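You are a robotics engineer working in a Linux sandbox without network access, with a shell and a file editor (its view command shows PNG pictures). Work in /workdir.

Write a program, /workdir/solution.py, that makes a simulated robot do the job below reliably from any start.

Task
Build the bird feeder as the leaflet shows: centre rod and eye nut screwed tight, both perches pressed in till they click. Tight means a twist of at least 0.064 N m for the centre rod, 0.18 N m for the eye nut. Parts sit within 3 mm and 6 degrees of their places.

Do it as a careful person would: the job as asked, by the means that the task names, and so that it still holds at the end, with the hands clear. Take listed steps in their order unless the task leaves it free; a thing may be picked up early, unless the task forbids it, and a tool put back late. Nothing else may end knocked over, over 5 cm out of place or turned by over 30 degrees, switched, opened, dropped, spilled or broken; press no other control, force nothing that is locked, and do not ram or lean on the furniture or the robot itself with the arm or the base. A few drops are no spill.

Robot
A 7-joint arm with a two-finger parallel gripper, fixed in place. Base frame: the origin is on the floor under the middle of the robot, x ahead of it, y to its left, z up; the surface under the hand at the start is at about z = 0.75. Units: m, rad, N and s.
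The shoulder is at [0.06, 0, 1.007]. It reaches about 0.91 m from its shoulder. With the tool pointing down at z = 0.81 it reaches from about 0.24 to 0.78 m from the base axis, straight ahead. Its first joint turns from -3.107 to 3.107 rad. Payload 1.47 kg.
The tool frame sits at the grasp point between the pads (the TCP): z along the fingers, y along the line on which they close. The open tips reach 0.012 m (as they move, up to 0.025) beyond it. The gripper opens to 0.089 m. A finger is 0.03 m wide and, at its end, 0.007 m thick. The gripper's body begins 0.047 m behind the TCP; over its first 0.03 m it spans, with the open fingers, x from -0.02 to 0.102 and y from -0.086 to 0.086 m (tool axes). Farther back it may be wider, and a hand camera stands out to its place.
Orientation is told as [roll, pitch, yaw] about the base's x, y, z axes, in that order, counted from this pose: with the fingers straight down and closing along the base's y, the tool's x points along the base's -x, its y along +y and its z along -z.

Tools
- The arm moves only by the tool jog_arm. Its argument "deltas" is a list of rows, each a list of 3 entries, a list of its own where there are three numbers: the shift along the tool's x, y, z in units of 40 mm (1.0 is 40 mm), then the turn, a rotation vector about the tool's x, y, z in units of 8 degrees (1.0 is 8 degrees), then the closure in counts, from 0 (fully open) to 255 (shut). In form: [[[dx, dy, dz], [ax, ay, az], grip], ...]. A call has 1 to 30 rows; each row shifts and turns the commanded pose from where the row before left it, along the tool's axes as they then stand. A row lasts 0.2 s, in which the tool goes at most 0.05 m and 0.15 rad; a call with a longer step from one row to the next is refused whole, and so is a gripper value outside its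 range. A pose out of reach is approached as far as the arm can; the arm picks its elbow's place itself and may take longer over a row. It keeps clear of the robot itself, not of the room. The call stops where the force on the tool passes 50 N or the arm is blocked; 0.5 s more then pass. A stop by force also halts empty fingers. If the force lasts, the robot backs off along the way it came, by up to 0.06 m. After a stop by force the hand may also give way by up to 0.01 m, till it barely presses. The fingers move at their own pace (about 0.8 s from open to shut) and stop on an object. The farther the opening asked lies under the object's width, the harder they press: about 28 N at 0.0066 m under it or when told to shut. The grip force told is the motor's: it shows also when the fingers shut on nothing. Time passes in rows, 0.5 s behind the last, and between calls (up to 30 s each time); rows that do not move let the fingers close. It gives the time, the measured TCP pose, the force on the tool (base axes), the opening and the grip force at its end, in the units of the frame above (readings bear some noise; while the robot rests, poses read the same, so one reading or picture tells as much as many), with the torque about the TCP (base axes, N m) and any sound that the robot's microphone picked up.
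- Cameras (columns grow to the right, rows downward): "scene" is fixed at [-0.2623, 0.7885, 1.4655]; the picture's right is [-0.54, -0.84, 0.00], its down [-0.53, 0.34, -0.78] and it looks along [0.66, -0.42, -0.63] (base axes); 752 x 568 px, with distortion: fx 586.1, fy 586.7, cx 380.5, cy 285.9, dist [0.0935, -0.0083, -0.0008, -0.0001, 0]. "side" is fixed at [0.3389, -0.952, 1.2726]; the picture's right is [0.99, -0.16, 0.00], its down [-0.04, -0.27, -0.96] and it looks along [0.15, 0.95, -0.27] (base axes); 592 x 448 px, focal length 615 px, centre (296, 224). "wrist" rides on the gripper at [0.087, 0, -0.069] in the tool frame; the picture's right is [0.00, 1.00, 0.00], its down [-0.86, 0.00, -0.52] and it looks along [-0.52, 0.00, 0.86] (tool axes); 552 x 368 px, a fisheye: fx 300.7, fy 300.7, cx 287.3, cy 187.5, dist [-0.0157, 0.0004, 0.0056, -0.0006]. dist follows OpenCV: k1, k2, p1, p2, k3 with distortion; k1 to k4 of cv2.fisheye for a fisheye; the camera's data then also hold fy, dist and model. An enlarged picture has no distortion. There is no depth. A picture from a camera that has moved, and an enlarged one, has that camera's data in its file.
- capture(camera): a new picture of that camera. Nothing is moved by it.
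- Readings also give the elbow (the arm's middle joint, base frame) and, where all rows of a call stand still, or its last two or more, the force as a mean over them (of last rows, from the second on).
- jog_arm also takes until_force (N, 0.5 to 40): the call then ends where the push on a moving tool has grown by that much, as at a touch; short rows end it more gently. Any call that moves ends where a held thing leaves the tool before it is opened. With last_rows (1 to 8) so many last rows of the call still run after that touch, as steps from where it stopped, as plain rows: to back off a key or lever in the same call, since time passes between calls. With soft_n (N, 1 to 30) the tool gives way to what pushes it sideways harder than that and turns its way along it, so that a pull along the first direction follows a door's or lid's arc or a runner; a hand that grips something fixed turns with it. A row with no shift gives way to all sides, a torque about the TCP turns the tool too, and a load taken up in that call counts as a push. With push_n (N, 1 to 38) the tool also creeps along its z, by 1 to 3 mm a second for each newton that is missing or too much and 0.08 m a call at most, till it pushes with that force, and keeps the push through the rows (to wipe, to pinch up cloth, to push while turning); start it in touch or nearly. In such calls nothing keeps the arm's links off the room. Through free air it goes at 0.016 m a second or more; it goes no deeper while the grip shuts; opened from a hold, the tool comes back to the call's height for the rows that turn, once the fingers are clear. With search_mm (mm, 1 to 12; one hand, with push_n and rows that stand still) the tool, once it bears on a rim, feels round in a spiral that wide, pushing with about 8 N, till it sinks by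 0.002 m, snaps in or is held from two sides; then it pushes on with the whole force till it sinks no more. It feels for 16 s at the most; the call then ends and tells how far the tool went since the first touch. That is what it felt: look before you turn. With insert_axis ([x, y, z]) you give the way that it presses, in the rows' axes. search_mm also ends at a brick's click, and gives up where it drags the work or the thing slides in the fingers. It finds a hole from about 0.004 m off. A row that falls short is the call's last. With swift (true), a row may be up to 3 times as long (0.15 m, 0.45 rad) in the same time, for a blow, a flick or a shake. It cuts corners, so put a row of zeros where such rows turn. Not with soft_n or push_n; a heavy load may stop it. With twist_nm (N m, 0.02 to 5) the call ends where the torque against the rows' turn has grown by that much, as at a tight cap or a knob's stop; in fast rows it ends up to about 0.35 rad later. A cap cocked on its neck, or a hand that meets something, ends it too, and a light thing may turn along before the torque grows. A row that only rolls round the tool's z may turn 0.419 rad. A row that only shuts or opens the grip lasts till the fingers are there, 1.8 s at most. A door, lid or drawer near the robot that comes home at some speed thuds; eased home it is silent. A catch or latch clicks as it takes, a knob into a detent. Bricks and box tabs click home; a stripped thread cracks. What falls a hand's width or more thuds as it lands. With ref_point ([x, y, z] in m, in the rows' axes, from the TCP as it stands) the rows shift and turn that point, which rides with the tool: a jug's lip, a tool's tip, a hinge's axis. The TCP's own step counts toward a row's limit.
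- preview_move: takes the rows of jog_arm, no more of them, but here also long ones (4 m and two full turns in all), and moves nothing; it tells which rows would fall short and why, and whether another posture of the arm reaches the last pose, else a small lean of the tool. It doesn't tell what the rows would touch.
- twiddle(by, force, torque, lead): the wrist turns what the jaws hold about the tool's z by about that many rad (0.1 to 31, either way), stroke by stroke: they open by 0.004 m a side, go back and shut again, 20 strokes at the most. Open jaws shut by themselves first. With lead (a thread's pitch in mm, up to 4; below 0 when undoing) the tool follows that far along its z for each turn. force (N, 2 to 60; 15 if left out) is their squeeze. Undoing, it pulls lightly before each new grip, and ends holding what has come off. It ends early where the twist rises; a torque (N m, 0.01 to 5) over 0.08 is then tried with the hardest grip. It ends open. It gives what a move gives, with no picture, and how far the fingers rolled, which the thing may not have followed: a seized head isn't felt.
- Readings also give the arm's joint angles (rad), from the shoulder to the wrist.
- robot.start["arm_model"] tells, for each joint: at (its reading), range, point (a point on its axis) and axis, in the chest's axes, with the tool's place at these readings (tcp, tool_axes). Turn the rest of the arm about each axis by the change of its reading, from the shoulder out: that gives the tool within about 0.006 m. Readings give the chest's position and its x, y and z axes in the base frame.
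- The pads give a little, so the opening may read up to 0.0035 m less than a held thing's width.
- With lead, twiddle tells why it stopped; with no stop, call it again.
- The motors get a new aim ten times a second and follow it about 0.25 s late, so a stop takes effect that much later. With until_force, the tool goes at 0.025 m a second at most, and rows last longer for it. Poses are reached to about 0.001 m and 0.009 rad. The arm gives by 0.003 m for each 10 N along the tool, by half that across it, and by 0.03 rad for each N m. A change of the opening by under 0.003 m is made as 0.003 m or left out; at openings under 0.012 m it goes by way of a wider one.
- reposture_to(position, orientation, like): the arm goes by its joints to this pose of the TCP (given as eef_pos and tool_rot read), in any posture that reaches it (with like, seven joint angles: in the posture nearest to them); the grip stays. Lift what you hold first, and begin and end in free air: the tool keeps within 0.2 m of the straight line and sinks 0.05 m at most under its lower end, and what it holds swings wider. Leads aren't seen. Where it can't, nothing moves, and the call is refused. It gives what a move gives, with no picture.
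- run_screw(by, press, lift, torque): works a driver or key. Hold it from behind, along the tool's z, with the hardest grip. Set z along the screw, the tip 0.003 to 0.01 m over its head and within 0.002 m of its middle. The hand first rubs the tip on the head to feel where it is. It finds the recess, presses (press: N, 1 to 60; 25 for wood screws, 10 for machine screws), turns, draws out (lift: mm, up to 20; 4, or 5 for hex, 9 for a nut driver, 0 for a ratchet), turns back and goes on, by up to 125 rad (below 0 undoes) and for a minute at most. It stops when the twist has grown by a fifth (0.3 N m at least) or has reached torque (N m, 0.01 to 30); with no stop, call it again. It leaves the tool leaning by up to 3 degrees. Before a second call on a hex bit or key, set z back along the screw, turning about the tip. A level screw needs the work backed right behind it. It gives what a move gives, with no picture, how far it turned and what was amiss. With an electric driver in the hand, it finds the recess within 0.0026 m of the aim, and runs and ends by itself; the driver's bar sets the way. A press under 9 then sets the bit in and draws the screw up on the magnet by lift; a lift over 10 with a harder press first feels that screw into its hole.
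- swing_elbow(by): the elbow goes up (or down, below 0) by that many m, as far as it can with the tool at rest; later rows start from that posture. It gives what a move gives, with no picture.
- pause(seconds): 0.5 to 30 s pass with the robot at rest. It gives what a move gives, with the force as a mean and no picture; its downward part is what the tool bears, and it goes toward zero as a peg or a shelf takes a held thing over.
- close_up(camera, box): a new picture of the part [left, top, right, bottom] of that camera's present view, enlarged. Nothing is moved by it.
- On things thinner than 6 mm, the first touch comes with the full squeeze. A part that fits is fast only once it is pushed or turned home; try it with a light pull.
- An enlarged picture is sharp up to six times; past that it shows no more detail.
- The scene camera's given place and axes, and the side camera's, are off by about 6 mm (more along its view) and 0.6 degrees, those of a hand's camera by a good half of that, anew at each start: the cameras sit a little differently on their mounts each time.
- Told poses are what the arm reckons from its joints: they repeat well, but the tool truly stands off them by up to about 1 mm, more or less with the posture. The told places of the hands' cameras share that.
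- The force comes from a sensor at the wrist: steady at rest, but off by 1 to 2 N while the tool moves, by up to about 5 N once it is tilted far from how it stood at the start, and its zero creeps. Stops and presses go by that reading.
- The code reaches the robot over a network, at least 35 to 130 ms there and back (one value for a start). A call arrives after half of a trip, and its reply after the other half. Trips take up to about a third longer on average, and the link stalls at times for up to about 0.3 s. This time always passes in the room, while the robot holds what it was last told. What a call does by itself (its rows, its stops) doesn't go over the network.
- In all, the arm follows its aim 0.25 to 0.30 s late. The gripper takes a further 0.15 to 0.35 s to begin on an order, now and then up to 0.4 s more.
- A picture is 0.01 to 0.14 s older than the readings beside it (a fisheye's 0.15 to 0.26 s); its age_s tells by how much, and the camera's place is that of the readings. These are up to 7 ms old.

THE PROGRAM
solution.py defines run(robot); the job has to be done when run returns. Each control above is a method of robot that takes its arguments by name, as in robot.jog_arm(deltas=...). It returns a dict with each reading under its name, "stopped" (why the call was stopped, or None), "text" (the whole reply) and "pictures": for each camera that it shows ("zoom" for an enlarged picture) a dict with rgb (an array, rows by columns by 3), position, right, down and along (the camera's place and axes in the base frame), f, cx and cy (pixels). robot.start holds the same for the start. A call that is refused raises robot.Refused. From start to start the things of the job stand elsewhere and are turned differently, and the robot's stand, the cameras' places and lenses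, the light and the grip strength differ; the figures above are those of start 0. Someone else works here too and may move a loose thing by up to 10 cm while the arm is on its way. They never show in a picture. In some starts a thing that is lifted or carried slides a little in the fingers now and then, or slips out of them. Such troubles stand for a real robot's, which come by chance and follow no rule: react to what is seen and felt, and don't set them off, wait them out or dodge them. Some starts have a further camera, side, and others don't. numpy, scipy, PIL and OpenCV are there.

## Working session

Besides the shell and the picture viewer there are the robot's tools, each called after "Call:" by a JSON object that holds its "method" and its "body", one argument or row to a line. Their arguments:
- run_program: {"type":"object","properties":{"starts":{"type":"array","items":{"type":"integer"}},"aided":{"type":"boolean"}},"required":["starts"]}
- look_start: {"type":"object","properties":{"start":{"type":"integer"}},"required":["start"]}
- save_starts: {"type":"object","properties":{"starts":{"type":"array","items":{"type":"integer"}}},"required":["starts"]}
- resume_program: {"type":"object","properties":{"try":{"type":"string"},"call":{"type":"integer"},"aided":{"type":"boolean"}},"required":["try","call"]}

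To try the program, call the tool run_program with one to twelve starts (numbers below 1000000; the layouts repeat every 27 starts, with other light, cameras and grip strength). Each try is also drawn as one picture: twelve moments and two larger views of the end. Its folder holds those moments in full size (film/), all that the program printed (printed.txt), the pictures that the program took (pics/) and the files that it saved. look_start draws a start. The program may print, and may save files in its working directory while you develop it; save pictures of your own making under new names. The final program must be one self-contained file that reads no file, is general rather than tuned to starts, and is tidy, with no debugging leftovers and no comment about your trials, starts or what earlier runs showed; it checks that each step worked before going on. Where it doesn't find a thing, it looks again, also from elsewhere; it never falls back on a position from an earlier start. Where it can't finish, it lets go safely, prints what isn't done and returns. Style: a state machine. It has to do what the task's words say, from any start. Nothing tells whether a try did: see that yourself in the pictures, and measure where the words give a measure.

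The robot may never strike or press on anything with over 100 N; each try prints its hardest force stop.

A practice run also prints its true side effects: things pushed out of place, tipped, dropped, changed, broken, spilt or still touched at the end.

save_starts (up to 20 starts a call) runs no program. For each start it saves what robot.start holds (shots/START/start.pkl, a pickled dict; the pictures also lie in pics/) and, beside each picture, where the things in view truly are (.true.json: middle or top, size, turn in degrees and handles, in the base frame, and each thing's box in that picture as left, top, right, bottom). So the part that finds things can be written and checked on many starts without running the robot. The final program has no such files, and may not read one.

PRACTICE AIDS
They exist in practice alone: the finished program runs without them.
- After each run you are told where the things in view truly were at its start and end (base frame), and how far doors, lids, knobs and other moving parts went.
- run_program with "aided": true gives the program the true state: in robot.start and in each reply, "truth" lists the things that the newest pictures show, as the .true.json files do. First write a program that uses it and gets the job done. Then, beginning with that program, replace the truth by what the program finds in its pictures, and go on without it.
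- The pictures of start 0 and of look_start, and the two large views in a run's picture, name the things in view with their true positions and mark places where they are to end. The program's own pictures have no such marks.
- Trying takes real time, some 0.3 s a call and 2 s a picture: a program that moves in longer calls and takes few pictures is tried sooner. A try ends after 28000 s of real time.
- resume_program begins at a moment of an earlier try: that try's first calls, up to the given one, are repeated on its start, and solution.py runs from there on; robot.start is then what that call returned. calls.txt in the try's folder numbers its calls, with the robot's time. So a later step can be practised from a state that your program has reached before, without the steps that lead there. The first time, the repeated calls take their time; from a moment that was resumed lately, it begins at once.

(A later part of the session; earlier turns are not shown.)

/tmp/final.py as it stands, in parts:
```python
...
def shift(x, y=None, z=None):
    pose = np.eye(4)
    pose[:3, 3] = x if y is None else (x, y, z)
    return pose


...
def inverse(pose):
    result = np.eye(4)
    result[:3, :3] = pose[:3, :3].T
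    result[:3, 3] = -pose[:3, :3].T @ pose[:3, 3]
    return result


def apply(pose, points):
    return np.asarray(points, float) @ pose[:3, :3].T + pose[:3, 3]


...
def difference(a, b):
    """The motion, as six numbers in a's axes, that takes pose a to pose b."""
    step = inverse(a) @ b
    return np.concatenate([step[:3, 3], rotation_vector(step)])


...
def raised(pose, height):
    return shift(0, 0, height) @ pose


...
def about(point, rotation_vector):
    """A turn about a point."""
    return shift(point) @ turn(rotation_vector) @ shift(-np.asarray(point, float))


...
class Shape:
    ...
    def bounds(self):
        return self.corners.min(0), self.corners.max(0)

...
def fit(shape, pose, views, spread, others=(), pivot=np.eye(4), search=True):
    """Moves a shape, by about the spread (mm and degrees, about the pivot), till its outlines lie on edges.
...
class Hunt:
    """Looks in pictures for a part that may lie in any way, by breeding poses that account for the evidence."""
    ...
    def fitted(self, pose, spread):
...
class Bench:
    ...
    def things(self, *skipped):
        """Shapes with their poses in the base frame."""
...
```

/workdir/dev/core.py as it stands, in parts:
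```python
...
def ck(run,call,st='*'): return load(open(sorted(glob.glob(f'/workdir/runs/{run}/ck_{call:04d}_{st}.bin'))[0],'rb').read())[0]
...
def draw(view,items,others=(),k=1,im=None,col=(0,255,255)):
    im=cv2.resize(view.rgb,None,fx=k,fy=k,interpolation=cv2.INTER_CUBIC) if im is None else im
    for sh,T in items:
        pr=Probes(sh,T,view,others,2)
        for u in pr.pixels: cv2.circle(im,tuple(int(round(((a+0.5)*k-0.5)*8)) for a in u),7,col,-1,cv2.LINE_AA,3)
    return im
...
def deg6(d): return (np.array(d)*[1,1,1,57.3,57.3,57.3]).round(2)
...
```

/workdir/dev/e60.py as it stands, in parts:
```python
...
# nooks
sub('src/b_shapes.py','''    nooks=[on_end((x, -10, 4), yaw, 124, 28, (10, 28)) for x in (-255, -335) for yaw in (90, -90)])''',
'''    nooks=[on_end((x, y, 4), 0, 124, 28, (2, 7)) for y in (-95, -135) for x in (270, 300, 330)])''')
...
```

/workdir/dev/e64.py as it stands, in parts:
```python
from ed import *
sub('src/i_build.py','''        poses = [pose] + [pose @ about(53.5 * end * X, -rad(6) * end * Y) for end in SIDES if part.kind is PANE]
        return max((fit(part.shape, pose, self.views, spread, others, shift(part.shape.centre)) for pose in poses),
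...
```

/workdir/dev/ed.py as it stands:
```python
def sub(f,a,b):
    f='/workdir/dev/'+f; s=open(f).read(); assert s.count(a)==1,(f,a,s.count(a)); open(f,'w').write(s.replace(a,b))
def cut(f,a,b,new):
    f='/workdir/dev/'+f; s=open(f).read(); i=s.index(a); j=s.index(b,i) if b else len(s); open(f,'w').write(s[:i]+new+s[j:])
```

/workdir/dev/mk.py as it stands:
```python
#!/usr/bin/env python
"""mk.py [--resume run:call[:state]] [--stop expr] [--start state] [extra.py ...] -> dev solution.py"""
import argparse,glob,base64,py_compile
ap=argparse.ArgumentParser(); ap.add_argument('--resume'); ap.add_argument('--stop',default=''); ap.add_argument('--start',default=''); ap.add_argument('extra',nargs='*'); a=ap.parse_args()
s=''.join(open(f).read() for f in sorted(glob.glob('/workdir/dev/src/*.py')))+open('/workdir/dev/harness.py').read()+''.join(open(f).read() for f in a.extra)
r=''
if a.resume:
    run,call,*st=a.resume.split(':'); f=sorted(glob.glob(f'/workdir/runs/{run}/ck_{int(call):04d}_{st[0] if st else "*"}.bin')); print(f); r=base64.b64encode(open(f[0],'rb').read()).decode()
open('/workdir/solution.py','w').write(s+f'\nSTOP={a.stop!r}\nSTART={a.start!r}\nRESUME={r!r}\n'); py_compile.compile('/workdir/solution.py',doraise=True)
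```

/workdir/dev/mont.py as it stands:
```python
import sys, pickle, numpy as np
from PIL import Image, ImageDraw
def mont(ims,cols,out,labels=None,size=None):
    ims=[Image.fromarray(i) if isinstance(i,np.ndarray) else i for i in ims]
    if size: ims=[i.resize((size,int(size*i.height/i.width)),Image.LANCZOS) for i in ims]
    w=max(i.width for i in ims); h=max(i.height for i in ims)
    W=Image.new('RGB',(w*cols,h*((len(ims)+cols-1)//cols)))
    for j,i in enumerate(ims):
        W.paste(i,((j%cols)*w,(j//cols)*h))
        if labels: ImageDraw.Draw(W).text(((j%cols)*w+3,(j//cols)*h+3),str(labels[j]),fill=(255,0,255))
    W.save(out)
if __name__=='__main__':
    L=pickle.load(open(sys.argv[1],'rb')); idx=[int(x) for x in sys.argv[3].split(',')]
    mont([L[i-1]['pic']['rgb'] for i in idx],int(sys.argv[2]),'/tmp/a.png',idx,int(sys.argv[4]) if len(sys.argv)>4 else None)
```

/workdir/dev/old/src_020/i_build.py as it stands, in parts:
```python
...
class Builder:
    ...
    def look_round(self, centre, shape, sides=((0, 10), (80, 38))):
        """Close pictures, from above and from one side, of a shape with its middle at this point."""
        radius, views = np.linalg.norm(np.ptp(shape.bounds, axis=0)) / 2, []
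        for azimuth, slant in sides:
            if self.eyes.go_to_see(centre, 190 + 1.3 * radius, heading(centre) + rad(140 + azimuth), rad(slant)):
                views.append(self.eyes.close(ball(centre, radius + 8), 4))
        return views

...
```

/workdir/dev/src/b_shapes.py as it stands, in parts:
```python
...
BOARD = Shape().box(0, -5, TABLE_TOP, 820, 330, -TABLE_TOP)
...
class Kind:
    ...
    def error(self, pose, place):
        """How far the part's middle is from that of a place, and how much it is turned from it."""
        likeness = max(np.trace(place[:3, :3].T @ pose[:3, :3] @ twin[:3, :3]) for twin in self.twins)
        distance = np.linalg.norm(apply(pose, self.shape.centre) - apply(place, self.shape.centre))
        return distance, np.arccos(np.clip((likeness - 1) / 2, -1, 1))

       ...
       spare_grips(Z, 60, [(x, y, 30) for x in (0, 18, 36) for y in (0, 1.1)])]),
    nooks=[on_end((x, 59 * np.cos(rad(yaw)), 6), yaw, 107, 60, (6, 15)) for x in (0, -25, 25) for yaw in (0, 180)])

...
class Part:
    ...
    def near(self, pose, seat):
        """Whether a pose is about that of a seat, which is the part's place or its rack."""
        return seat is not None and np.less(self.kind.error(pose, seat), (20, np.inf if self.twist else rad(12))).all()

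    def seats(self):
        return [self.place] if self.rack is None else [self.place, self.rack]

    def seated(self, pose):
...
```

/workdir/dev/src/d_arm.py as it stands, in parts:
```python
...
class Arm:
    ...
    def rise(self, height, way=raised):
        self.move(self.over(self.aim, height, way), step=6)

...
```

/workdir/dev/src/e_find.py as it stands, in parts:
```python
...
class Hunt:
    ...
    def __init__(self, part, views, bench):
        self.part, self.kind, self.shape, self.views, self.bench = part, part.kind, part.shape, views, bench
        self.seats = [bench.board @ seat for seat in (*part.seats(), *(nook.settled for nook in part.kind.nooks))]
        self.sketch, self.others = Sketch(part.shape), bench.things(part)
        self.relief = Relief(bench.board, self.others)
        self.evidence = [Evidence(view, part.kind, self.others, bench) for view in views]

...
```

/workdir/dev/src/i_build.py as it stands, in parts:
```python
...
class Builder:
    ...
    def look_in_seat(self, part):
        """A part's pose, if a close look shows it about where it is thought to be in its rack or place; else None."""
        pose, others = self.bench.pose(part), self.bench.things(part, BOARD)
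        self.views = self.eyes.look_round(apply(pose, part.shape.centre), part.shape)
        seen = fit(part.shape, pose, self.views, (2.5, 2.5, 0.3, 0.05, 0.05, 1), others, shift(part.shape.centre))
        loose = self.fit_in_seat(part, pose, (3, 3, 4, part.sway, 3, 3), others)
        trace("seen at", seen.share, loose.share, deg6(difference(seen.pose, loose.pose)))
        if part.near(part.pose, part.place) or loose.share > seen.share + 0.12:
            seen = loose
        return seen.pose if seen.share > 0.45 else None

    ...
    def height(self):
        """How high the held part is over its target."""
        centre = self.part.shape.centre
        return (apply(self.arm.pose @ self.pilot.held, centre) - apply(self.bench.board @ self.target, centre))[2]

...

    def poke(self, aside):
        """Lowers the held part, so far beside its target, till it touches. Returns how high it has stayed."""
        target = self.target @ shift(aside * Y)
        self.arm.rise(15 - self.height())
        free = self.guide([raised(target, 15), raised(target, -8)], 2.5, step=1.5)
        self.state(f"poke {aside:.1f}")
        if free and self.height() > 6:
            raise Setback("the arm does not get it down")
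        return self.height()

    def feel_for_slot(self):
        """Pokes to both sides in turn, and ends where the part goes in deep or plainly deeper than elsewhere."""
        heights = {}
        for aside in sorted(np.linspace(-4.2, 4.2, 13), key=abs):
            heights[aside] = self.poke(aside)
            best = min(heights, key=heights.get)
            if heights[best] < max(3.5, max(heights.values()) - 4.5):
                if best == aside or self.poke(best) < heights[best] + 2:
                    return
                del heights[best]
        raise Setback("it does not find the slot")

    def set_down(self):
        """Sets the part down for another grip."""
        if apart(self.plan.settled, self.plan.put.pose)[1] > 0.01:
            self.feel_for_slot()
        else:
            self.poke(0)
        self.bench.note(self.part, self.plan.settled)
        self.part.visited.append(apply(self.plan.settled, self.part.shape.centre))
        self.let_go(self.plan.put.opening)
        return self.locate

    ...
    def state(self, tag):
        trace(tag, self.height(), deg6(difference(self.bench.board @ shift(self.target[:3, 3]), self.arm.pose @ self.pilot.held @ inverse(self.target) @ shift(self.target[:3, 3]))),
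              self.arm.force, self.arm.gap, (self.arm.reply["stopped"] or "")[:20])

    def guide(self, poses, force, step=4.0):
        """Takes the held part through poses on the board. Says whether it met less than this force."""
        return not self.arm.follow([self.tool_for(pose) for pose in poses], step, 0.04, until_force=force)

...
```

```bash
cd /workdir/runs; sed -n 95,165p 038*/trace.txt | grep -v poke | cut -c1-220; ls 038*/ | head -30; cat /workdir/dev/core.py
```

```text
    [655] t=1118 locate first trough board
    close [(900, 1.02, 0.79), (844, 1.0, 0.76), (768, 1.06, 0.65)]
    moved [-0.64 -0.12  0.24 -0.12 -0.62  0.16] 
    [666] t=1137 take first trough board
    plan 14.15 False True 28 [ 0.   2.4 14. ] [-0.5  -0.87  0.  ] 0.00 [0. 1. 0.] [ 1.    0.03 -0.  ]
    hover 0.94 [-0.63 -0.76 -0.25  0.05 -0.04  0.15]
    gap 27.90 [-0.28 -0.18 -0.36] [ 0.15  0.03 -0.99 -0.07 -0.23  0.06] None
    [673] t=1158 lift first trough board
    in hand 0.78 0.78 161.00 [ 0.01  0.01 -0.5  -0.43 -0.45 -0.51 -0.46 -0.48] [-0.   0.   0.  -0.  -0.2 -0. ] 
    [677] t=1160 carry first trough board
    [680] t=1169 line_up first trough board
    in hand 0.60 0.60 181.00 [ 0.02 -0.05 -0.15 -0.13 -0.27 -0.28 -0.34 -0.33] [-0.   -0.   -0.    0.   -0.31  0.  ] 
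    [683] t=1170 set_down first trough board
    [706] t=1213 locate first trough board
    close [(383, 0.58, 0.59), (211, 0.5, 0.38), (156, 0.31, 0.45)]
    moved [ 7.98 -3.68  0.26 -2.   -0.41 -0.52] 
    [718] t=1236 take first trough board
    plan 5.59 True False 6 [68.  0. 18.] [-0.5   0.   -0.87] 0.00 [ 0.99  0.13 -0.  ] [ 0. -0.  1.]
    hover 0.76 [ 0.08 -1.41  0.01 -0.01  0.13  1.36]
    gap 0.00 [-1.01 -2.16  1.04] [ 0.29  0.21 -0.31  0.18  0.12 -0.21] None
    SETBACK the fingers did not get it
    [726] t=1258 recover first trough board
    [728] t=1261 search first trough board
    find first trough board [ 423.1  -257.23  827.91] 395.09 0.47 0.75
    [739] t=1281 locate first trough board
    close [(376, 0.57, 0.59), (284, 0.41, 0.62), (235, 0.44, 0.48)]
    moved [ -6.99   0.31   1.12   0.83  -5.5  179.56] 
    [749] t=1304 take first trough board
    plan 6.16 True False 6 [68.  0. 18.] [-0.5   0.   -0.87] 0.00 [ 0.99  0.13 -0.01] [ 0. -0.  1.]
    hover 0.80 [ 0.36  2.03  0.05 -0.03  0.3  -0.61]
    gap 0.00 [-1.33 -2.18  0.88] [-0.52  0.03 -0.55  0.26  0.03  0.06] None
    SETBACK the fingers did not get it
    [755] t=1319 recover first trough board
    [757] t=1322 search first trough board
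    find first trough board [ 422.62 -258.33  827.62] 534.52 0.57 0.84
    [767] t=1343 locate first trough board
    close [(405, 0.54, 0.68), (363, 0.48, 0.68), (328, 0.49, 0.6)]
    moved [  0.27  -0.41  -0.1   -0.07   1.06 179.86] 
    [776] t=1365 take first trough board
    plan 8.56 True False 6 [68.  0. 18.] [-0.5   0.   -0.87] 0.00 [0.99 0.13 0.  ] [ 0. -0.  1.]
    hover 0.79 [ 0.14 -1.47  0.03 -0.03  0.07  1.13]
    gap 6.00 [-1.45 -2.    1.18] [ 0.43  0.07  0.2  -0.03 -0.27 -0.52] None
    [784] t=1386 lift first trough board
    in hand 0.71 0.70 173.00 [ 0.    0.05 -0.06] [-8.17  0.    7.94  0.   -0.12  0.  ] 
    NOTE put back
    [791] t=1396 locate first trough board
    close [(406, 0.55, 0.66), (369, 0.57, 0.58), (160, 0.35, 0.41)]
    moved [ 0.44 -0.2   0.12  0.01  0.02  0.04] 
    [802] t=1418 take first trough board
    plan 9.09 True False 6 [68.  0. 18.] [-0.5   0.   -0.87] 0.00 [0.99 0.13 0.  ] [ 0. -0.  1.]
    hover 0.95 [-0.84  1.14 -0.24  0.04  0.17  1.96]
    gap 6.00 [-1.55 -2.02  1.16] [ 0.12  0.6  -0.17 -0.03 -0.06 -0.04] None
    [808] t=1432 lift first trough board
    in hand 0.79 0.82 225.00 [ 0.11  0.05 -0.01] [-0.31  0.    2.72  0.    0.07  0.  ] 
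    [812] t=1435 carry first trough board
    [816] t=1446 line_up first trough board
    floor 0.97 130.37 [-0.17  0.09 -0.14  0.01 -0.02  0.02]
    in hand 0.94 0.94 163.00 [ 0.   -0.   -0.09] [-0.    0.   -0.    0.    0.12  0.  ] 
    [820] t=1448 tilt_in first trough board
    stage 8.46 [  3.21  -2.49   8.79 -12.14  -2.21  -0.23] [-1.1 -0.4  2.8] 6.00 
calls.txt
ck_0479_take.bin
ck_0486_lift.bin
ck_0490_carry.bin
ck_0495_line_up.bin
ck_0498_set_down.bin
ck_0524_recover.bin
ck_0525_measure.bin
ck_0528_carry.bin
ck_0530_line_up.bin
ck_0533_measure.bin
ck_0535_carry.bin
ck_0537_line_up.bin
ck_0540_set_down.bin
ck_0567_recover.bin
ck_0568_measure.bin
ck_0571_carry.bin
ck_0573_line_up.bin
ck_0574_recover.bin
ck_0576_search.bin
ck_0588_locate.bin
ck_0597_take.bin
ck_0604_lift.bin
ck_0608_carry.bin
ck_0613_line_up.bin
ck_0616_set_down.bin
ck_0644_recover.bin
ck_0645_carry.bin
ck_0648_line_up.bin
ck_0651_set_down.bin
import glob,os
_d=os.path.dirname(os.path.abspath(__file__))
for _f in sorted(glob.glob(_d+'/src/*.py')):
    exec(compile(open(_f).read(),_f,'exec'))
exec(open(_d+'/harness.py').read())
def trace(*a): print('   ',*a)
def show(*a): pass
def ck(run,call,st='*'): return load(open(sorted(glob.glob(f'/workdir/runs/{run}/ck_{call:04d}_{st}.bin'))[0],'rb').read())[0]
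import pickle,json,time,sys
from mont import mont
np.set_printoptions(suppress=True,linewidth=160,precision=2)
def draw(view,items,others=(),k=1,im=None,col=(0,255,255)):
    im=cv2.resize(view.rgb,None,fx=k,fy=k,interpolation=cv2.INTER_CUBIC) if im is None else im
    for sh,T in items:
        pr=Probes(sh,T,view,others,2)
        for u in pr.pixels: cv2.circle(im,tuple(int(round(((a+0.5)*k-0.5)*8)) for a in u),7,col,-1,cv2.LINE_AA,3)
    return im
def truth(i):
    T={}
    for f in glob.glob(f'/workdir/shots/{i%27}/pics/*.true.json'):
        for x in json.load(open(f))['things']: T[(x['name'],tuple(x['centre']))]=x
    return list(T.values())
def trueboard(i):
    t=truth(i); rod=[x for x in t if 'rod' in x['name']][0]; pe=[x for x in t if 'perch' in x['name']][0]
    B=turn(Z*rad(pe['yaw'])); B[:3,3]=np.array(rod['centre'])*1000-B[:3,:3]@[-175,-105,0]; B[2,3]=762; return B
def startof(i): return pickle.load(open(f'/workdir/shots/{i}/start.pkl','rb'))
def deg6(d): return (np.array(d)*[1,1,1,57.3,57.3,57.3]).round(2)
def pfit(fn,p,obs,psig=2.0,its=4,tsig=(3,3,3,.025,.025,.025)):
    """obs: list of (views, pose)"""
    from scipy.optimize import least_squares
    p=np.array(p,float); Ts=[o[1] for o in obs]; n=len(p)
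    for it in range(its):
        data=[]; sh=fn(p); shs=[fn(p+0.01*e) for e in np.eye(n)]
        for k,(o,T) in enumerate(zip(obs,Ts)):
          for v in o[0]:
            pr=Probes(sh,T,v,(),14); of,w=pr.nearest([6,4,2,2,2,2,2,2][it]); eye=apply(inverse(T),v.eye); lines=sh.outline(eye)
            d=lines[:,1]-lines[:,0]; t=np.clip(((pr.points[:,None]-lines[:,0])*d).sum(2)/((d*d).sum(1)+1e-12),0,1)
            idx=np.linalg.norm(lines[:,0]+t[...,None]*d-pr.points[:,None],axis=2).argmin(1); t=t[np.arange(len(idx)),idx][:,None]
            pts=lambda L_:L_[idx,0]*(1-t)+L_[idx,1]*t
            Jp=np.array([((v.project(apply(T,pts(s.outline(eye))))-pr.pixels)*pr.across).sum(1)/0.01 for s in shs]).T
            data.append((k,of,w,pr.slopes,Jp))
        def res(x):
            return np.concatenate([np.sqrt(w)*(o-J@x[n+6*k:n+6+6*k]-Jp@x[:n]) for (k,o,w,J,Jp) in data]+[x[:n]/psig,x[n:]/np.tile(tsig,len(obs))])
        x=least_squares(res,np.zeros(n+6*len(obs)),loss='cauchy',f_scale=[2,1.5,.7,.7,.7,.7,.7,.7][it]).x
        p=p+x[:n]; Ts=[T@motion(x[n+6*k:n+6+6*k]) for k,T in enumerate(Ts)]
    print(fn.__name__,p.round(2),np.median(abs(res(x))).round(2))
    return p,Ts
def picmap(run):
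    """dev call number -> picture file (pictures that the program asked for)"""
    d=sorted(glob.glob(f'/workdir/runs/{run}*'))[0]
    calls=[int(l.split()[0]) for l in open(d+'/replies.txt') if l.split()[1] in ('close_up','capture')]
    fs=sorted((f for f in glob.glob(d+'/pics/*.png') if not os.path.basename(f).startswith('000')),key=lambda f:int(os.path.basename(f).split('_')[0]))
    assert len(fs)==len(calls),(len(fs),len(calls))
    return dict(zip(calls,fs))
def pic(f):
    p=json.load(open(f[:-4]+'.json')); p['rgb']=cv2.imread(f)[...,::-1].copy(); return p
Plan.__new__.__defaults__=(None,)
```

```bash
cd /workdir/dev; sed -n 95,224p src/c_vision.py; cat src/g_eyes.py
```

```text
    return (sighting.share - 0.35) * sighting.length


def nudged(pose, six, pivot):
    """A pose after a small motion that is told in the axes of a pivot, which rides with it."""
    return pose @ pivot @ motion(six) @ inverse(pivot)


class Probes:
    """Short scans across the visible outlines of a shape, and the edges that they meet."""

    SPACING = 7.0
    FAINT = 0.018

    def __init__(self, shape, pose, view, others, span, pivot=np.eye(4)):
        self.span = span
        eye = apply(inverse(pose), view.eye)
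        lines = shape.outline(eye)
        ends = view.project(apply(pose, lines))
        index, share = along_lines(np.linalg.norm(ends[:, 1] - ends[:, 0], axis=1) / self.SPACING)
        points = lines[index, 0] * (1 - share) + lines[index, 1] * share
        pixels = view.project(apply(pose, points))
        keep = view.shows(pixels, 3)
        if keep.any():
            keep[keep] = (shape.entry(eye, points[keep], -0.25) == 1) & view.sees(apply(pose, points[keep]), others)
        self.points, self.pixels, index = points[keep], pixels[keep], index[keep]
        along = ends[index, 1] - ends[index, 0]
        length = np.linalg.norm(along, axis=1, keepdims=True) + 1e-9
        self.worth = np.minimum(length[:, 0] / self.SPACING, 1.0)
        along /= length
        self.across = along[:, ::-1] * (1, -1)
        self.slopes = np.zeros((len(index), 6))
        for k, step in enumerate(np.diag([0.01] * 3 + [1e-4] * 3)):
            moved = view.project(apply(nudged(pose, step, pivot), self.points))
            self.slopes[:, k] = ((moved - self.pixels) * self.across).sum(1) / step[k]
        self.strength = self.scan(view, along) if len(index) else np.zeros((0, 2 * span + 1))

    def scan(self, view, along):
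        steps = np.arange(-self.span - 1, self.span + 2)[None, :, None]
        profile = 0
        for side in (-2.5, 0, 2.5):
            where = ((self.pixels + side * along)[:, None] + steps * self.across[:, None]).astype(np.float32)
            profile += cv2.remap(view.tones, where, None, cv2.INTER_LINEAR, borderMode=cv2.BORDER_REPLICATE) / 3
        change = (profile[:, 2:] - profile[:, :-2]) / 2
        grey = change.mean(2, keepdims=True)
        return np.sqrt(grey[..., 0] ** 2 + 4 * ((change - grey) ** 2).mean(2))

    def peaks(self):
        """For each scan, how much of an edge each pixel is, from 0 to 1."""
        strength = np.pad(self.strength, ((0, 0), (1, 1)), mode="edge")
        top = (self.strength > strength[:, :-2]) & (self.strength >= strength[:, 2:])
        return top * self.strength ** 2 / (self.strength ** 2 + self.FAINT ** 2) * self.worth[:, None]

    def nearest(self, width):
        """The offset of the edge that each scan meets near its middle, and its weight."""
        peaks = self.peaks()
        steps = np.arange(-self.span, self.span + 1)
        best = np.clip((peaks * self.strength ** 0.5 * np.exp(-0.5 * (steps / width) ** 2)).argmax(1),
                       1, 2 * self.span - 1)
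        rows = np.arange(len(best))
        low, mid, high = (self.strength[rows, best + k] for k in (-1, 0, 1))
        fine = np.clip(0.5 * (low - high) / np.minimum(low - 2 * mid + high, -1e-9), -0.5, 0.5)
        return steps[best] + fine, peaks[rows, best]


def search_edges(probes, spread, tries=2500):
    """The motion within the spread that puts the most scans on an edge."""
    span = probes[0].span
    peaks = np.concatenate([probe.peaks() for probe in probes])
    slopes = np.concatenate([probe.slopes for probe in probes])
    thin = len(peaks) // 500 + 1
    peaks, slopes = np.pad(peaks[::thin], ((0, 0), (1, 1))), slopes[::thin]
    rows = np.arange(len(peaks))
    chance = np.random.default_rng(0)
    moves, scale, blur = np.zeros((1, 6)), 0.5, max(span / 9, 1.2)
    while True:
        blurred = gaussian_filter1d(peaks, blur, axis=1, mode="constant") * blur * 2.5
        blurred = np.tanh(1.3 * blurred)
        blurred[:, [0, -1]] = 0
        fresh = moves[chance.integers(len(moves), size=tries)] + chance.normal(size=(tries, 6)) * spread * scale
        moves = np.concatenate([moves, np.clip(fresh, -1.3 * spread, 1.3 * spread)])
        columns = np.clip(np.rint(moves @ slopes.T).astype(int) + span + 1, 0, 2 * span + 2)
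        score = blurred[rows, columns].mean(1) - 0.008 * ((moves / (spread + 1e-9)) ** 2).sum(1)
        moves = moves[np.argsort(-score)[:20]]
        scale, blur, tries = scale * 0.4, max(blur * 0.6, 1.2), 800
        if scale < 0.02:
            return moves[0]


def fit(shape, pose, views, spread, others=(), pivot=np.eye(4), search=True):
    """Moves a shape, by about the spread (mm and degrees, about the pivot), till its outlines lie on edges.

    Returns the pose, the share of the visible outline that found an edge, and the length of that outline.
    """
    spread = np.concatenate([spread[:3], rad(spread[3:])])
    start = pose
    if not views:
        return Sighting(pose, 0.0, 0.0)
    if search:
        probes = [Probes(shape, pose, view, others, 2, pivot) for view in views]
        sway = np.concatenate([np.linalg.norm(probe.slopes * spread, axis=1) for probe in probes])
        if len(sway) < 10:
            return Sighting(pose, 0.0, 0.0)
        span = int(np.clip(np.percentile(sway, 90) * 1.1, 5, 110))
        probes = [Probes(shape, pose, view, others, span, pivot) for view in views]
        pose = nudged(pose, search_edges(probes, spread), pivot)
    stiffness = 1 / (spread + 1e-6) ** 2
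    for width in (3.0, 2.0, 1.5, 1.2, 1.2):
        probes = [Probes(shape, pose, view, others, 6, pivot) for view in views]
        if sum(len(probe.points) for probe in probes) < 10:
            return Sighting(pose, 0.0, 0.0)
        offsets, weights = np.concatenate([probe.nearest(width) for probe in probes], axis=1)
        slopes = np.concatenate([probe.slopes for probe in probes])
        step = settle(slopes, offsets, weights, 0.6 * width, stiffness, difference(start @ pivot, pose @ pivot))
        pose = nudged(pose, step, pivot)
    found = weights * np.exp(-0.5 * ((offsets - slopes @ step) / 1.5) ** 2)
    length = sum(probe.worth.sum() for probe in probes)
    return Sighting(pose, found.sum() / length, length)


def settle(slopes, offsets, weights, width, stiffness, strayed):
    """The step that best explains the offsets, heedless of outliers and drawn back to where it began."""
    step = np.zeros(len(stiffness))
    for _ in range(4):
        trust = weights / (1 + ((offsets - slopes @ step) / width) ** 2) ** 2
        step = np.linalg.solve(slopes.T * trust @ slopes + np.diag(stiffness),
                               slopes.T * trust @ offsets - stiffness * strayed)
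    return step


# ----------------------------------------------------------------------------------------------
# The cameras
# ----------------------------------------------------------------------------------------------
class Eyes:
    """Takes pictures with the hand camera, whose true place on its mount it works out, and with the fixed ones."""

    def __init__(self, robot, arm, bench, pilot):
        self.robot, self.arm, self.bench, self.pilot = robot, arm, bench, pilot
        self.lenses = robot.start["pictures"]
        self.mount = inverse(arm.pose) @ View(self.lenses["wrist"]).pose
        self.correction = np.eye(4)
        self.fixed = {name: View(picture) for name, picture in self.lenses.items() if name != "wrist"}

    def hand_view(self, picture):
        fingers = Shape()
        fingers.solids = hand_shape(round(self.arm.gap)).solids[:12]
        picture = {**picture, "position": apply(self.arm.pose, self.mount[:3, 3]) / 1000}
        return View(picture, self.correction, [(fingers, self.arm.pose)])

    def wide(self):
        self.arm.calm()
        return self.hand_view(self.robot.capture(camera="wrist")["pictures"]["wrist"])

    def enlarged(self, camera, pixels, margin):
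        """An enlarged picture of the part of a camera's view that holds these pixels."""
        size = np.array(self.lenses[camera]["rgb"].shape[1::-1])
        low, high = np.clip([pixels.min(0) - margin, pixels.max(0) + margin], 0, size)
        half = np.maximum((high - low) / 2, 46)
        middle = np.clip((low + high) / 2, half, size - half)
        box = np.concatenate([middle - half, middle + half]).round().astype(int).tolist()
        return self.robot.close_up(camera=camera, box=box)["pictures"]["zoom"]

    def close(self, points, margin=8):
        """An enlarged picture of these points from the hand camera."""
        self.arm.calm()
        lens = self.lenses["wrist"]
        local = apply(inverse(self.arm.pose @ self.mount), points)
        sideways = np.linalg.norm(local[:, :2], axis=1, keepdims=True) + 1e-9
        pixels = local[:, :2] / sideways * np.arctan2(sideways, local[:, 2:]) * lens["f"] + (lens["cx"], lens["cy"])
        return self.hand_view(self.enlarged("wrist", pixels, margin))

    def from_the_room(self, points=None):
        """Pictures from the fixed cameras, whole or enlarged round the points."""
        self.arm.calm()
        views = []
        for camera, whole in self.fixed.items():
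            if points is None:
                picture = self.robot.capture(camera=camera)["pictures"][camera]
            else:
                picture = self.enlarged(camera, whole.project(points), 12)
            views.append(View(picture, inverse(whole.told) @ whole.pose, self.arm.body()))
        return views

    def standpoint(self, target, distance, azimuth, slant):
        """The tool's pose with the camera looking at a target, towards an azimuth and so far off the vertical."""
        along = pointing(azimuth, slant)
        return frame(target - distance * along, pointing(azimuth, slant + np.pi / 2), along) @ inverse(self.mount)

    def go_to_see(self, target, distance, azimuth, slant, most=180):
        """Brings the camera before a target, as near to the wanted direction as the arm can. Says whether it could."""
        veers = [veer for veer in (0, 15, -15, 30, -30, 50, -50, 75, -75, 110, -110, 180) if abs(veer) <= most]
        choices = itertools.product(veers, (0, -15, 15, 30), (0, 60))
        for veer, dip, back in sorted(choices, key=lambda c: abs(c[0]) + 1.5 * abs(c[1]) + 0.5 * c[2]):
            tool = self.standpoint(target, distance + back, azimuth + rad(veer), slant + rad(dip))
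            if self.pilot.can_stand(tool, 25):
                with contextlib.suppress(Short):
                    self.pilot.travel(tool)
                    return True
                break
        return False

    def look_at(self, centre, shape, azimuth, slant, most=180):
        """A close picture, in a list, of a shape with its middle at this point; no picture if the arm can't."""
        if self.go_to_see(centre, 190 + 1.3 * shape.radius, azimuth, slant, most):
            return [self.close(ball(centre, shape.radius + 8), 4)]
        return []

    def look_round(self, centre, shape, count=2):
        """Close pictures of a shape from above and from one or two sides."""
        return joined(self.look_at(centre, shape, heading(centre) + rad(azimuth), rad(slant))
                      for azimuth, slant in ((140, 10), (220, 38), (110, 40))[:count])

    def floor_in(self, view):
        """The floor as one picture shows it; it is looked for anew if it is not plainly about where it was."""
        board, doubt = self.bench.board, (8, 8, 10, 1, 1, 1.5)
        seen = fit(FLOOR, board, [view], doubt)
        found = None if seen.share > 0.85 else find_floor([view], board[2, 3])
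        if found is None:
            return seen
        return fit(FLOOR, min(found, found @ HALF_TURN, key=lambda pose: apart(pose, board)[1]), [view], doubt)

    def calibrate(self, views, height_known):
        """Fits the board's pose and the camera's place on its mount to pictures of the floor from all round.

        Returns by how much the pictures still disagree.
        """
        start = self.bench.board
        spread = np.array([30, 30, 0.1 if height_known else 30, 0.002, 0.002, 0.1, 4, 4, 8, 0.008, 0.008, 0.008])
        sights = [(view, self.floor_in(view)) for view in views]
        trace("shares", [round(float(seen.share), 2) for _, seen in sights])
        marks = FLOOR.corners[FLOOR.corners[:, 2] > 1]
        sights = [(view, apply(inverse(view.pose) @ seen.pose, marks)) for view, seen in sights if seen.share > 0.75]
        if len(sights) < 3:
            raise Setback("the floor is not seen well enough")

        def misses(guess):
            errors = []
            for view, found in sights:
                expected = apply(inverse(view.told @ motion(guess[6:])) @ start @ motion(guess[:6]), marks)
                errors.append((expected[:, :2] * found[:, 2:] / expected[:, 2:] - found[:, :2]).ravel() / 0.3)
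            return np.concatenate([*errors, guess / spread])

        best = least_squares(misses, np.zeros(12), x_scale=spread, loss="soft_l1").x
        best = least_squares(misses, best, x_scale=spread, loss="cauchy").x
        self.bench.board, self.correction = start @ motion(best[:6]), motion(best[6:])
        for view in views:
            view.pose = view.told @ self.correction
        return 0.3 * np.median(np.abs(misses(best)[:-12]))

    def calibrate_room(self):
        """Moves the fixed cameras so that they see the floor where it is, and does without those that don't."""
        board, fixed = self.bench.board, {}
        for (camera, whole), view in zip(self.fixed.items(), self.from_the_room(apply(board, FLOOR.corners))):
            seen = fit(FLOOR, board, [view], (14, 14, 10, 0.5, 0.5, 0.7), self.bench.things(FLOOR, BOARD))
            trace("room", camera, seen.share, seen.length, deg6(difference(board, seen.pose)))
            if seen.share > 0.55 and seen.length > 30:
                whole.pose = whole.told @ inverse(view.told) @ board @ inverse(seen.pose) @ view.pose
                fixed[camera] = whole
        self.fixed = fixed

    def show_to_room(self):
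        """Holds what is in the fingers up, with its face to a fixed camera, if the arm can."""
        for whole, place, veer, lean in itertools.product(
                self.fixed.values(), ((0, -60, 230), (0, -60, 280), (0, 0, 280)), rad([0, 25, -25]), rad([25, 10])):
            spot = apply(self.bench.board, place)
            azimuth = heading(whole.eye - spot) + veer
            face = pointing(azimuth, lean + np.pi / 2)
            tool = frame(spot, face * np.copysign(1, face @ self.arm.aim[:3, 1]), pointing(azimuth, lean))
            if whole.shows(whole.project(ball(spot, 90))).all() and self.pilot.can_stand(tool, 20):
                return self.pilot.travel(tool)
```

```bash
cd /workdir/dev; ls ../runs/038*/ | grep ck_07; cat > /tmp/t1.py <<'E'
from core import *
for call in (718,749,776):
    b=ck('038_start2720',call,'take'); part=b.part; bench=b.bench
    print(call,len(b.views), part.pose.round(2)[:3].tolist())
    others=bench.things(part,BOARD)
    nook=min((n.settled for n in part.kind.nooks),key=lambda n:part.kind.error(n,part.pose)[0])
    pose=bench.board@nook
    level=inverse(pose)@bench.board@shift(apply(nook,part.shape.centre))
    for sp in ((3,3,3,4,4,4),(5,5,0.3,6,1,2),(2.5,2.5,0.3,0.05,0.05,1)):
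        s=fit(part.shape,pose,b.views,sp,others,level)
        print(sp,round(s.share,2),s.length,deg6(difference(pose@level,s.pose@level)))
    h=Hunt(part,b.views,bench)
    f=h.fitted(pose,(3,3,3,4,4,4)); print(f.merit,f.fullness,f.share,f.seated,deg6(difference(pose@level,f.pose@level)))
    print('noted',deg6(difference(pose@level,bench.pose(part)@level)))
    if call==718:
        s=fit(part.shape,pose,b.views,(5,5,0.3,6,1,2),others,level)
        ims=[draw(v,[(part.shape,s.pose)],others) for v in b.views]
        cv2.imwrite('/tmp/a.png',np.hstack([cv2.resize(i,(int(i.shape[1]*500/i.shape[0]),500)) for i in ims])[...,::-1])
E
PYTHONPATH=. python3 /tmp/t1.py
```

```text
ck_0706_locate.bin
ck_0718_take.bin
ck_0726_recover.bin
ck_0728_search.bin
ck_0739_locate.bin
ck_0749_take.bin
ck_0755_recover.bin
ck_0757_search.bin
ck_0767_locate.bin
ck_0776_take.bin
ck_0784_lift.bin
ck_0791_locate.binTraceback (most recent call last):
  File "/tmp/t1.py", line 1, in <module>
    from core import *
  File "/workdir/dev/core.py", line 4, in <module>
    exec(compile(open(_f).read(),_f,'exec'))
    ~~~~^^^^^^^^^^^^^^^^^^^^^^^^^^^^^^^^^^^^
  File "/workdir/dev/src/a_geometry.py", line 10, in <module>
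    import cv2
ModuleNotFoundError: No module named 'cv2'
```

```bash
cd /workdir/dev; echo $PYTHONPATH; cp /tmp/t1.py t1.py; python3 t1.py
```

```text
718 3 [[0.01, -0.03, 1.0, 286.26], [0.13, -0.99, -0.04, -82.82], [0.99, 0.13, -0.0, 73.01]]
(3, 3, 3, 4, 4, 4) 0.65 360.0 [-0.05  3.25  0.1  -0.66 -0.31 -1.86]
(5, 5, 0.3, 6, 1, 2) 0.66 359.0 [-0.05  3.24  0.06 -0.66 -0.31 -1.84]
(2.5, 2.5, 0.3, 0.05, 0.05, 1) 0.62 363.0 [-0.03  3.61  0.56  0.01 -0.    0.16]
345.0986152432882 0.4744558621663761 0.6538724605098183 False [-0.05  3.25  0.14 -0.65 -0.31 -1.86]
noted [  0.25   4.13   7.44 179.46  -3.19  -0.26]
749 3 [[0.01, -0.03, 1.0, 285.92], [0.13, -0.99, -0.03, -82.85], [0.99, 0.13, -0.01, 73.15]]
(3, 3, 3, 4, 4, 4) 0.62 358.0 [-0.39  3.01  0.27 -0.71 -0.16 -0.3 ]
(5, 5, 0.3, 6, 1, 2) 0.62 357.0 [-0.4   3.02  0.23 -0.69 -0.15 -0.31]
(2.5, 2.5, 0.3, 0.05, 0.05, 1) 0.52 356.0 [-0.31  2.86  0.18  0.01  0.01 -0.15]
318.57049248928564 0.46420971117730053 0.6169315376279173 False [-0.39  3.02  0.26 -0.7  -0.15 -0.32]
noted [ -0.09   4.16   7.53 179.51  -2.83  -0.55]
776 3 [[0.0, -0.03, 1.0, 285.79], [0.13, -0.99, -0.03, -83.94], [0.99, 0.13, 0.0, 65.63]]
(3, 3, 3, 4, 4, 4) 0.68 358.0 [-0.21  3.06  0.14 -0.66 -0.23 -1.78]
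(5, 5, 0.3, 6, 1, 2) 0.67 358.0 [-0.23  3.07  0.12 -0.66 -0.23 -1.77]
(2.5, 2.5, 0.3, 0.05, 0.05, 1) 0.62 363.0 [-0.26  3.45  0.58 -0.01  0.    0.03]
363.421427195409 0.48224674611750784 0.677465011161371 False [-0.22  3.07  0.15 -0.66 -0.23 -1.78]
noted [ -0.22   3.07   0.15 179.33  -2.77   0.35]
```

```bash
cd /workdir/dev; cat > e1.py <<'E'
from ed import *
sub('src/b_shapes.py','''        return [self.place] if self.rack is None else [self.place, self.rack]
''','''        return [self.place] + [self.rack] * (self.rack is not None) + [nook.settled for nook in self.kind.nooks]
''')
sub('src/b_shapes.py','"""Whether a pose is about that of a seat, which is the part\'s place or its rack."""','"""Whether a pose is about that of a seat, which is the part\'s place, its rack or a nook."""')
sub('src/b_shapes.py','for x in (0, -25, 25) for yaw','for x in (0, -20, 20) for yaw')
sub('src/e_find.py','for seat in (*part.seats(), *(nook.settled for nook in part.kind.nooks))]','for seat in part.seats()]')
sub('src/i_build.py','''        """A part's pose, if a close look shows it about where it is thought to be in its rack or place; else None."""
        pose, others = self.bench.pose(part), self.bench.things(part, BOARD)
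        self.views = self.eyes.look_round(apply(pose, part.shape.centre), part.shape)
        seen = fit(part.shape, pose, self.views, (2.5, 2.5, 0.3, 0.05, 0.05, 1), others, shift(part.shape.centre))
''','''        """A part's pose, if a close look shows it about where it is thought to be in a seat; else None."""
        pose, others = self.bench.pose(part), self.bench.things(part, BOARD)
        centre = apply(pose, part.shape.centre)
        self.views = self.eyes.look_round(centre, part.shape)
        seen = fit(part.shape, pose, self.views, (2.5, 2.5, 0.3, 0.05, 0.05, 1), others, inverse(pose) @ shift(centre))
''')
sub('src/i_build.py','''    def poke(self, aside):
        """Lowers the held part, so far beside its target, till it touches. Returns how high it has stayed."""
        target = self.target @ shift(aside * Y)
        self.arm.rise(15 - self.height())
        free = self.guide([raised(target, 15), raised(target, -8)], 2.5, step=1.5)
        self.state(f"poke {aside:.1f}")
''','''    def poke(self, pose):
        """Lowers the held part over a pose till it touches. Returns how high it has stayed."""
        self.arm.rise(18 - self.height())
        free = self.guide([raised(pose, 18), raised(pose, -8)], 2.5, step=1.5)
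        self.state("poke")
''')
sub('src/i_build.py','''        """Pokes to both sides in turn, and ends where the part goes in deep or plainly deeper than elsewhere."""
        heights = {}
        for aside in sorted(np.linspace(-4.2, 4.2, 13), key=abs):
            heights[aside] = self.poke(aside)
            best = min(heights, key=heights.get)
            if heights[best] < max(3.5, max(heights.values()) - 4.5):
                if best == aside or self.poke(best) < heights[best] + 2:
                    return
                del heights[best]
''','''        """Pokes with one corner, to both sides in turn, and rights the part where it goes in plainly deeper."""
        tilt, heights = about(self.part.shape.centre, 4 / self.part.shape.bounds[1, 2] * Y), {}
        for aside in sorted(np.linspace(-4.8, 4.8, 17), key=abs):
            heights[aside] = self.poke(self.target @ shift(aside * Y) @ tilt)
            best = min(heights, key=heights.get)
            if heights[best] < max(5, max(heights.values()) - 4.5):
                pose = self.target @ shift(best * Y)
                if best == aside or self.poke(pose @ tilt) < heights[best] + 2:
                    self.guide([raised(pose, self.height()), raised(pose, -8)], 2.5, step=1.5)
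                    self.state("righted")
                    return
                del heights[best]
''')
sub('src/i_build.py','            self.poke(0)\n','            self.poke(self.target)\n')
E
python3 e1.py; ./mk.py --resume 034_start2720:479:take --stop 'part=="second trough board"'; cat src/d_arm.py | sed -n 60,223p
```

```text
['/workdir/runs/034_start2720/ck_0479_take.bin']
            slopes = slopes[:, moving]
            step = np.linalg.solve(slopes.T @ slopes + 1e-3 * np.eye(6), slopes.T @ error)
            joints[moving] += step * min(1.0, 0.5 / np.abs(step).max())
        return None


class Arm:
    """Moves the tool to poses and keeps the newest readings."""

    ROW_SHIFT, ROW_TURN, ROWS = 40.0, rad(8), 30

    def __init__(self, robot):
        self.robot = robot
        self.reply = robot.start
        self.kinematics = Kinematics(robot.start)
        self.aim = self.pose
        self.closure = 0
        self.still = True
        self.snapped = False

    @property
    def pose(self):
        pose = shift(np.array(self.reply["eef_pos"]) * 1000)
        pose[:3, :3] = Rotation.from_euler("xyz", self.reply["tool_rot"]).as_matrix()
        return pose @ DOWN

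    @property
    def gap(self):
        return self.reply["finger_gap"] * 1000

    @property
    def force(self):
        return np.array(self.reply.get("mean force", self.reply["wrist_force"]))

    @property
    def twist(self):
        return np.array(self.reply["moment"]) @ self.pose[:3, 2]

    @property
    def joints(self):
        return np.array(self.reply["joint angles"])

    def body(self):
        """The upper arm, the forearm and the hand, as shapes with their poses."""
        shoulder, elbow = self.kinematics.points[0], np.array(self.reply["elbow"]) * 1000
        links = Shape().cylinder(shoulder, elbow, 65).cylinder(elbow, apply(self.pose, -290 * Z), 70)
        return [(links, np.eye(4)), (hand_shape(round(self.gap)), self.pose)]

    def call(self, control, **arguments):
        try:
            self.reply = getattr(self.robot, control)(**arguments)
        except self.robot.Refused as refusal:
            raise Refusal(f"{control} was refused: {refusal}") from refusal
        heard = " ".join(line for line in self.reply["text"].splitlines() if line.startswith("heard"))
        self.snapped |= "snap" in heard or "click" in heard
        if heard: trace(heard)
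        if "left the tool" in (self.reply["stopped"] or ""):
            self.aim, self.still = self.pose, False
            raise Lost("it slipped out of the fingers")
        return self.reply["stopped"]

    def follow(self, waypoints, step=35.0, swing=0.13, **options):
        """Goes straight from waypoint to waypoint. Returns why it stopped early, or None."""
        path = steps([self.aim, *waypoints], step, swing)
        for first in range(0, len(path) - 1, self.ROWS):
            piece = path[first:first + self.ROWS + 1]
            moves = [difference(a, b) for a, b in itertools.pairwise(piece)]
            rows = [[(move[:3] / self.ROW_SHIFT).tolist(), (move[3:] / self.ROW_TURN).tolist(), self.closure]
                    for move in moves]
            stopped = self.call("jog_arm", deltas=rows, **options)
            self.aim = piece[-1]
            self.still = apart(piece[-2], piece[-1])[0] + 100 * apart(piece[-2], piece[-1])[1] < 0.1
            if stopped:
                self.aim = self.nearest_on(piece)
                return stopped
        return None

    def nearest_on(self, path):
        """Where on a path that was cut short the commanded pose has stayed."""
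        pose = self.pose
        poses = [between(a, b, share) for a, b in itertools.pairwise(path) for share in np.linspace(0, 1, 21)]
        nearest = min(poses, key=lambda other: np.dot(apart(pose, other), (1, 100)))
        return nearest if np.dot(apart(pose, nearest), (1, 100)) < 4 else pose

    def move(self, *waypoints, step=35.0, **options):
        """Goes through free air."""
        stopped = self.follow(waypoints, step, **options)
        if stopped:
            raise Setback(f"the arm was stopped: {stopped}")
        distance, angle = apart(self.pose, self.aim)
        if distance > 1.5 or angle > 0.014:
            self.aim = self.pose
            if self.follow(waypoints[-1:], step, **options) or apart(self.pose, waypoints[-1])[0] > 4:
                self.aim = self.pose
                raise Short("the arm does not reach its aim")

    def over(self, pose, height, way=raised):
        """The pose so high over this one, or as high as the arm reaches."""
        while height > 0 and self.kinematics.solve(way(pose, height)) is None:
            height -= 5 if height < 40 else 15
        return way(pose, max(height, 0))

    def rise(self, height, way=raised):
        self.move(self.over(self.aim, height, way), step=6)

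    def rest(self, rows=2, **options):
        return self.follow([self.aim] * rows, **options)

    def calm(self):
        """Lets the arm come to rest, for a picture or a reading."""
        if not self.still:
            self.rest(2)

    def trim(self):
        """Takes the measured pose as the commanded one; only in free air."""
        self.calm()
        self.aim = self.pose

    def feel_for_hole(self, reach):
        """Presses down and feels round in a spiral till what is held sinks in."""
        self.call("jog_arm", deltas=[[[0, 0, 0], [0, 0, 0], self.closure]] * 3, push_n=10, search_mm=reach,
                  insert_axis=(-self.pose[2, :3]).tolist())
        self.aim = self.pose

    def set_gap(self, gap):
        self.closure = int(np.clip(round(255 * (1 - gap / WIDE_OPEN)), 0, 255))
        self.rest(1)

    def untwist(self):
        """Brings an elbow that has drifted aside back over the arm, with the tool staying where it is."""
        pose = self.aim
        while abs(self.joints[2]) > 0.4:
            twist = self.joints[2]
            seed = self.joints - np.clip(twist, -0.5, 0.5) * np.array([-1, 0, 1, 0, 0, 0, 0])
            joints = self.kinematics.solve(pose, seed)
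            if joints is None or abs(joints - self.joints).max() > 1.2:
                return
            try:
                stopped = self.call("reposture_to", position=(pose[:3, 3] / 1000).tolist(), like=joints.tolist(),
                                    orientation=Rotation.from_matrix((pose @ DOWN)[:3, :3]).as_euler("xyz").tolist())
            except Refusal:
                return
            self.aim, self.still = self.pose, False
            if stopped:
                raise Setback(f"the arm was stopped: {stopped}")
            if abs(self.joints[2]) > abs(twist) - 0.1:
                return

    def route(self, start, goal):
        """A straight way on which the tool turns as the joints allow."""
        first, last = self.kinematics.solve(start), self.kinematics.solve(goal)
        if last is None:
            raise Setback("a pose is out of reach")
        first = self.joints if first is None else first
        first[6] += 2 * np.pi * round((self.joints[6] - first[6]) / (2 * np.pi)) * (start is self.aim)
        count = int(max(apart(start, goal)[0] / 35, np.abs(last - first)[4:].max() / 0.12)) + 1
        way = []
        for share in np.arange(1, count) / count:
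            pose = self.kinematics.forward(first + share * (last - first))[0]
            pose[:3, 3] = start[:3, 3] + share * (goal - start)[:3, 3]
            way.append(pose)
        return way + [goal]
```

Call:
{"method": "resume_program", "body": {
  "try": "034_start2720",
  "call": 479
}}

```text
start 2720: the program ran to its end; ended at 843 s after 26 calls; force stops 0; side effects: bf lip2 is still touched; picture: runs/039_start2720/film.png
truly, at the start (base frame, m): seed wedge middle [0.357, 0.407, 0.78], turned -60.0 degrees; gable wall middle [0.5, 0.375, 0.82], turned -90.0 degrees; clear pane middle [0.593, 0.335, 0.796], turned -90.0 degrees; trough board middle [0.375, -0.26, 0.78], turned -90.0 degrees; seed cup middle [0.371, -0.148, 0.778], turned 74.0 degrees; gable wall middle [0.5, 0.295, 0.82], turned 90.0 degrees; clear pane middle [0.633, 0.335, 0.796], turned -90.0 degrees; trough board middle [0.415, -0.26, 0.78], turned -90.0 degrees; seed cup middle [0.367, -0.077, 0.778], turned -68.0 degrees; feeder roof middle [0.643, -0.305, 0.784], turned 74.0 degrees; centre rod middle [0.405, 0.215, 0.835], turned -90.0 degrees; perch middle [0.465, -0.27, 0.775], turned -90.0 degrees; perch middle [0.501, -0.27, 0.775], turned -90.0 degrees; eye nut middle [0.348, 0.143, 0.769], turned -165.0 degrees
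truly, at the end (base frame, m): seed wedge middle [0.51, 0.04, 0.786], turned 90.0 degrees; gable wall middle [0.51, 0.097, 0.822], turned -90.0 degrees; clear pane middle [0.544, 0.04, 0.824], turned 90.0 degrees; trough board middle [0.375, -0.26, 0.78], turned -90.0 degrees; seed cup middle [0.371, -0.148, 0.778], turned 74.0 degrees; gable wall middle [0.51, -0.016, 0.822], turned 90.0 degrees; clear pane middle [0.476, 0.04, 0.824], turned -90.0 degrees; trough board middle [0.414, -0.258, 0.849], turned 7.0 degrees; seed cup middle [0.367, -0.077, 0.778], turned -68.0 degrees; feeder roof middle [0.643, -0.305, 0.784], turned 74.0 degrees; centre rod middle [0.51, 0.04, 0.842], turned -90.0 degrees; perch middle [0.465, -0.27, 0.775], turned -90.0 degrees; perch middle [0.501, -0.27, 0.775], turned -90.0 degrees; eye nut middle [0.348, 0.143, 0.769], turned -165.0 degrees; feeder floor middle [0.51, 0.04, 0.778], turned -90.0 degrees; feeder project board middle [0.505, 0.04, 0.764], turned -90.0 degrees
CRASH
```

```bash
cd /workdir/runs; cut -c1-200 039*/trace.txt | tail -30; cat 039*/printed.txt | tail -20
```

```text
    [479] t=804 take first trough board
    plan 15.12 False True 28 [44  0 14] [-0.97 -0.26  0.  ] 0.00 [0.16 0.99 0.06] [ 1.    0.03 -0.  ]
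    hover 0.88 [-0.23  0.15 -0.05  0.08  0.04  0.22]
    gap 27.90 [-1.15 -1.01  1.84] [-0.99  0.47  1.21 -0.33 -0.14 -0.02] None
    [486] t=820 lift first trough board
    in hand 0.79 0.82 117.00 [ 0.03  0.04 -0.16 -0.23 -0.46 -0.45 -0.47 -0.5 ] [-0.91  0.    1.29  0.    0.74 -0.  ] 
    [490] t=823 carry first trough board
    [495] t=836 line_up first trough board
    in hand 0.68 0.68 203.00 [ 0.   -0.12 -0.16 -0.15 -0.41 -0.39 -0.24 -0.31] [ 0.    0.    0.    0.   -1.47 -0.  ] 
    [498] t=837 measure first trough board
    in hand 0.68 0.68 203.00 [ 0.   -0.12 -0.17 -0.17 -0.39 -0.41 -0.23 -0.3 ] [ 0.    0.    0.    0.   -1.46 -0.  ] 
    [500] t=837 carry first trough board
    [502] t=841 line_up first trough board
    in hand 0.68 0.68 204.00 [ 0.   -0.04 -0.15 -0.21 -0.4  -0.4  -0.23 -0.32] [ 0.    0.    0.   -0.   -0.04  0.  ] 
    [505] t=842 set_down first trough board
    Traceback (most recent call last):
  File "solution.py", line 2819, in run
    b.work(state)
    ~~~~~~^^^^^^^
  File "solution.py", line 2033, in work
    state = state()
  File "solution.py", line 2361, in set_down
    self.feel_for_slot()
    ~~~~~~~~~~~~~~~~~~^^
  File "solution.py", line 2345, in feel_for_slot
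    tilt, heights = about(self.part.shape.centre, 4 / self.part.shape.bounds[1, 2] * Y), {}
                                                      ~~~~~~~~~~~~~~~~~~~~~~^^^^^^
TypeError: tuple indices must be integers or slices, not tuple

    end 842.20
CRASH
```

```bash
cd /workdir/dev; cat > e1.py <<'E'
from ed import *
sub('src/i_build.py','self.part.shape.bounds[1, 2]','self.part.shape.bounds[1][2]')
E
python3 e1.py; grep -n "bounds" src/a_geometry.py | head; ./mk.py --resume 034_start2720:479:take --stop 'part=="second trough board"'
```

```text
231:    def bounds(self):
236:        return np.mean(self.bounds, axis=0)
240:        return np.linalg.norm(np.ptp(self.bounds, axis=0)) / 2
250:        points = within(points, *self.bounds, limit)
260:        if (corners.min(0) > self.bounds[1] + limit).any() or (corners.max(0) < self.bounds[0] - limit).any():
['/workdir/runs/034_start2720/ck_0479_take.bin']
```

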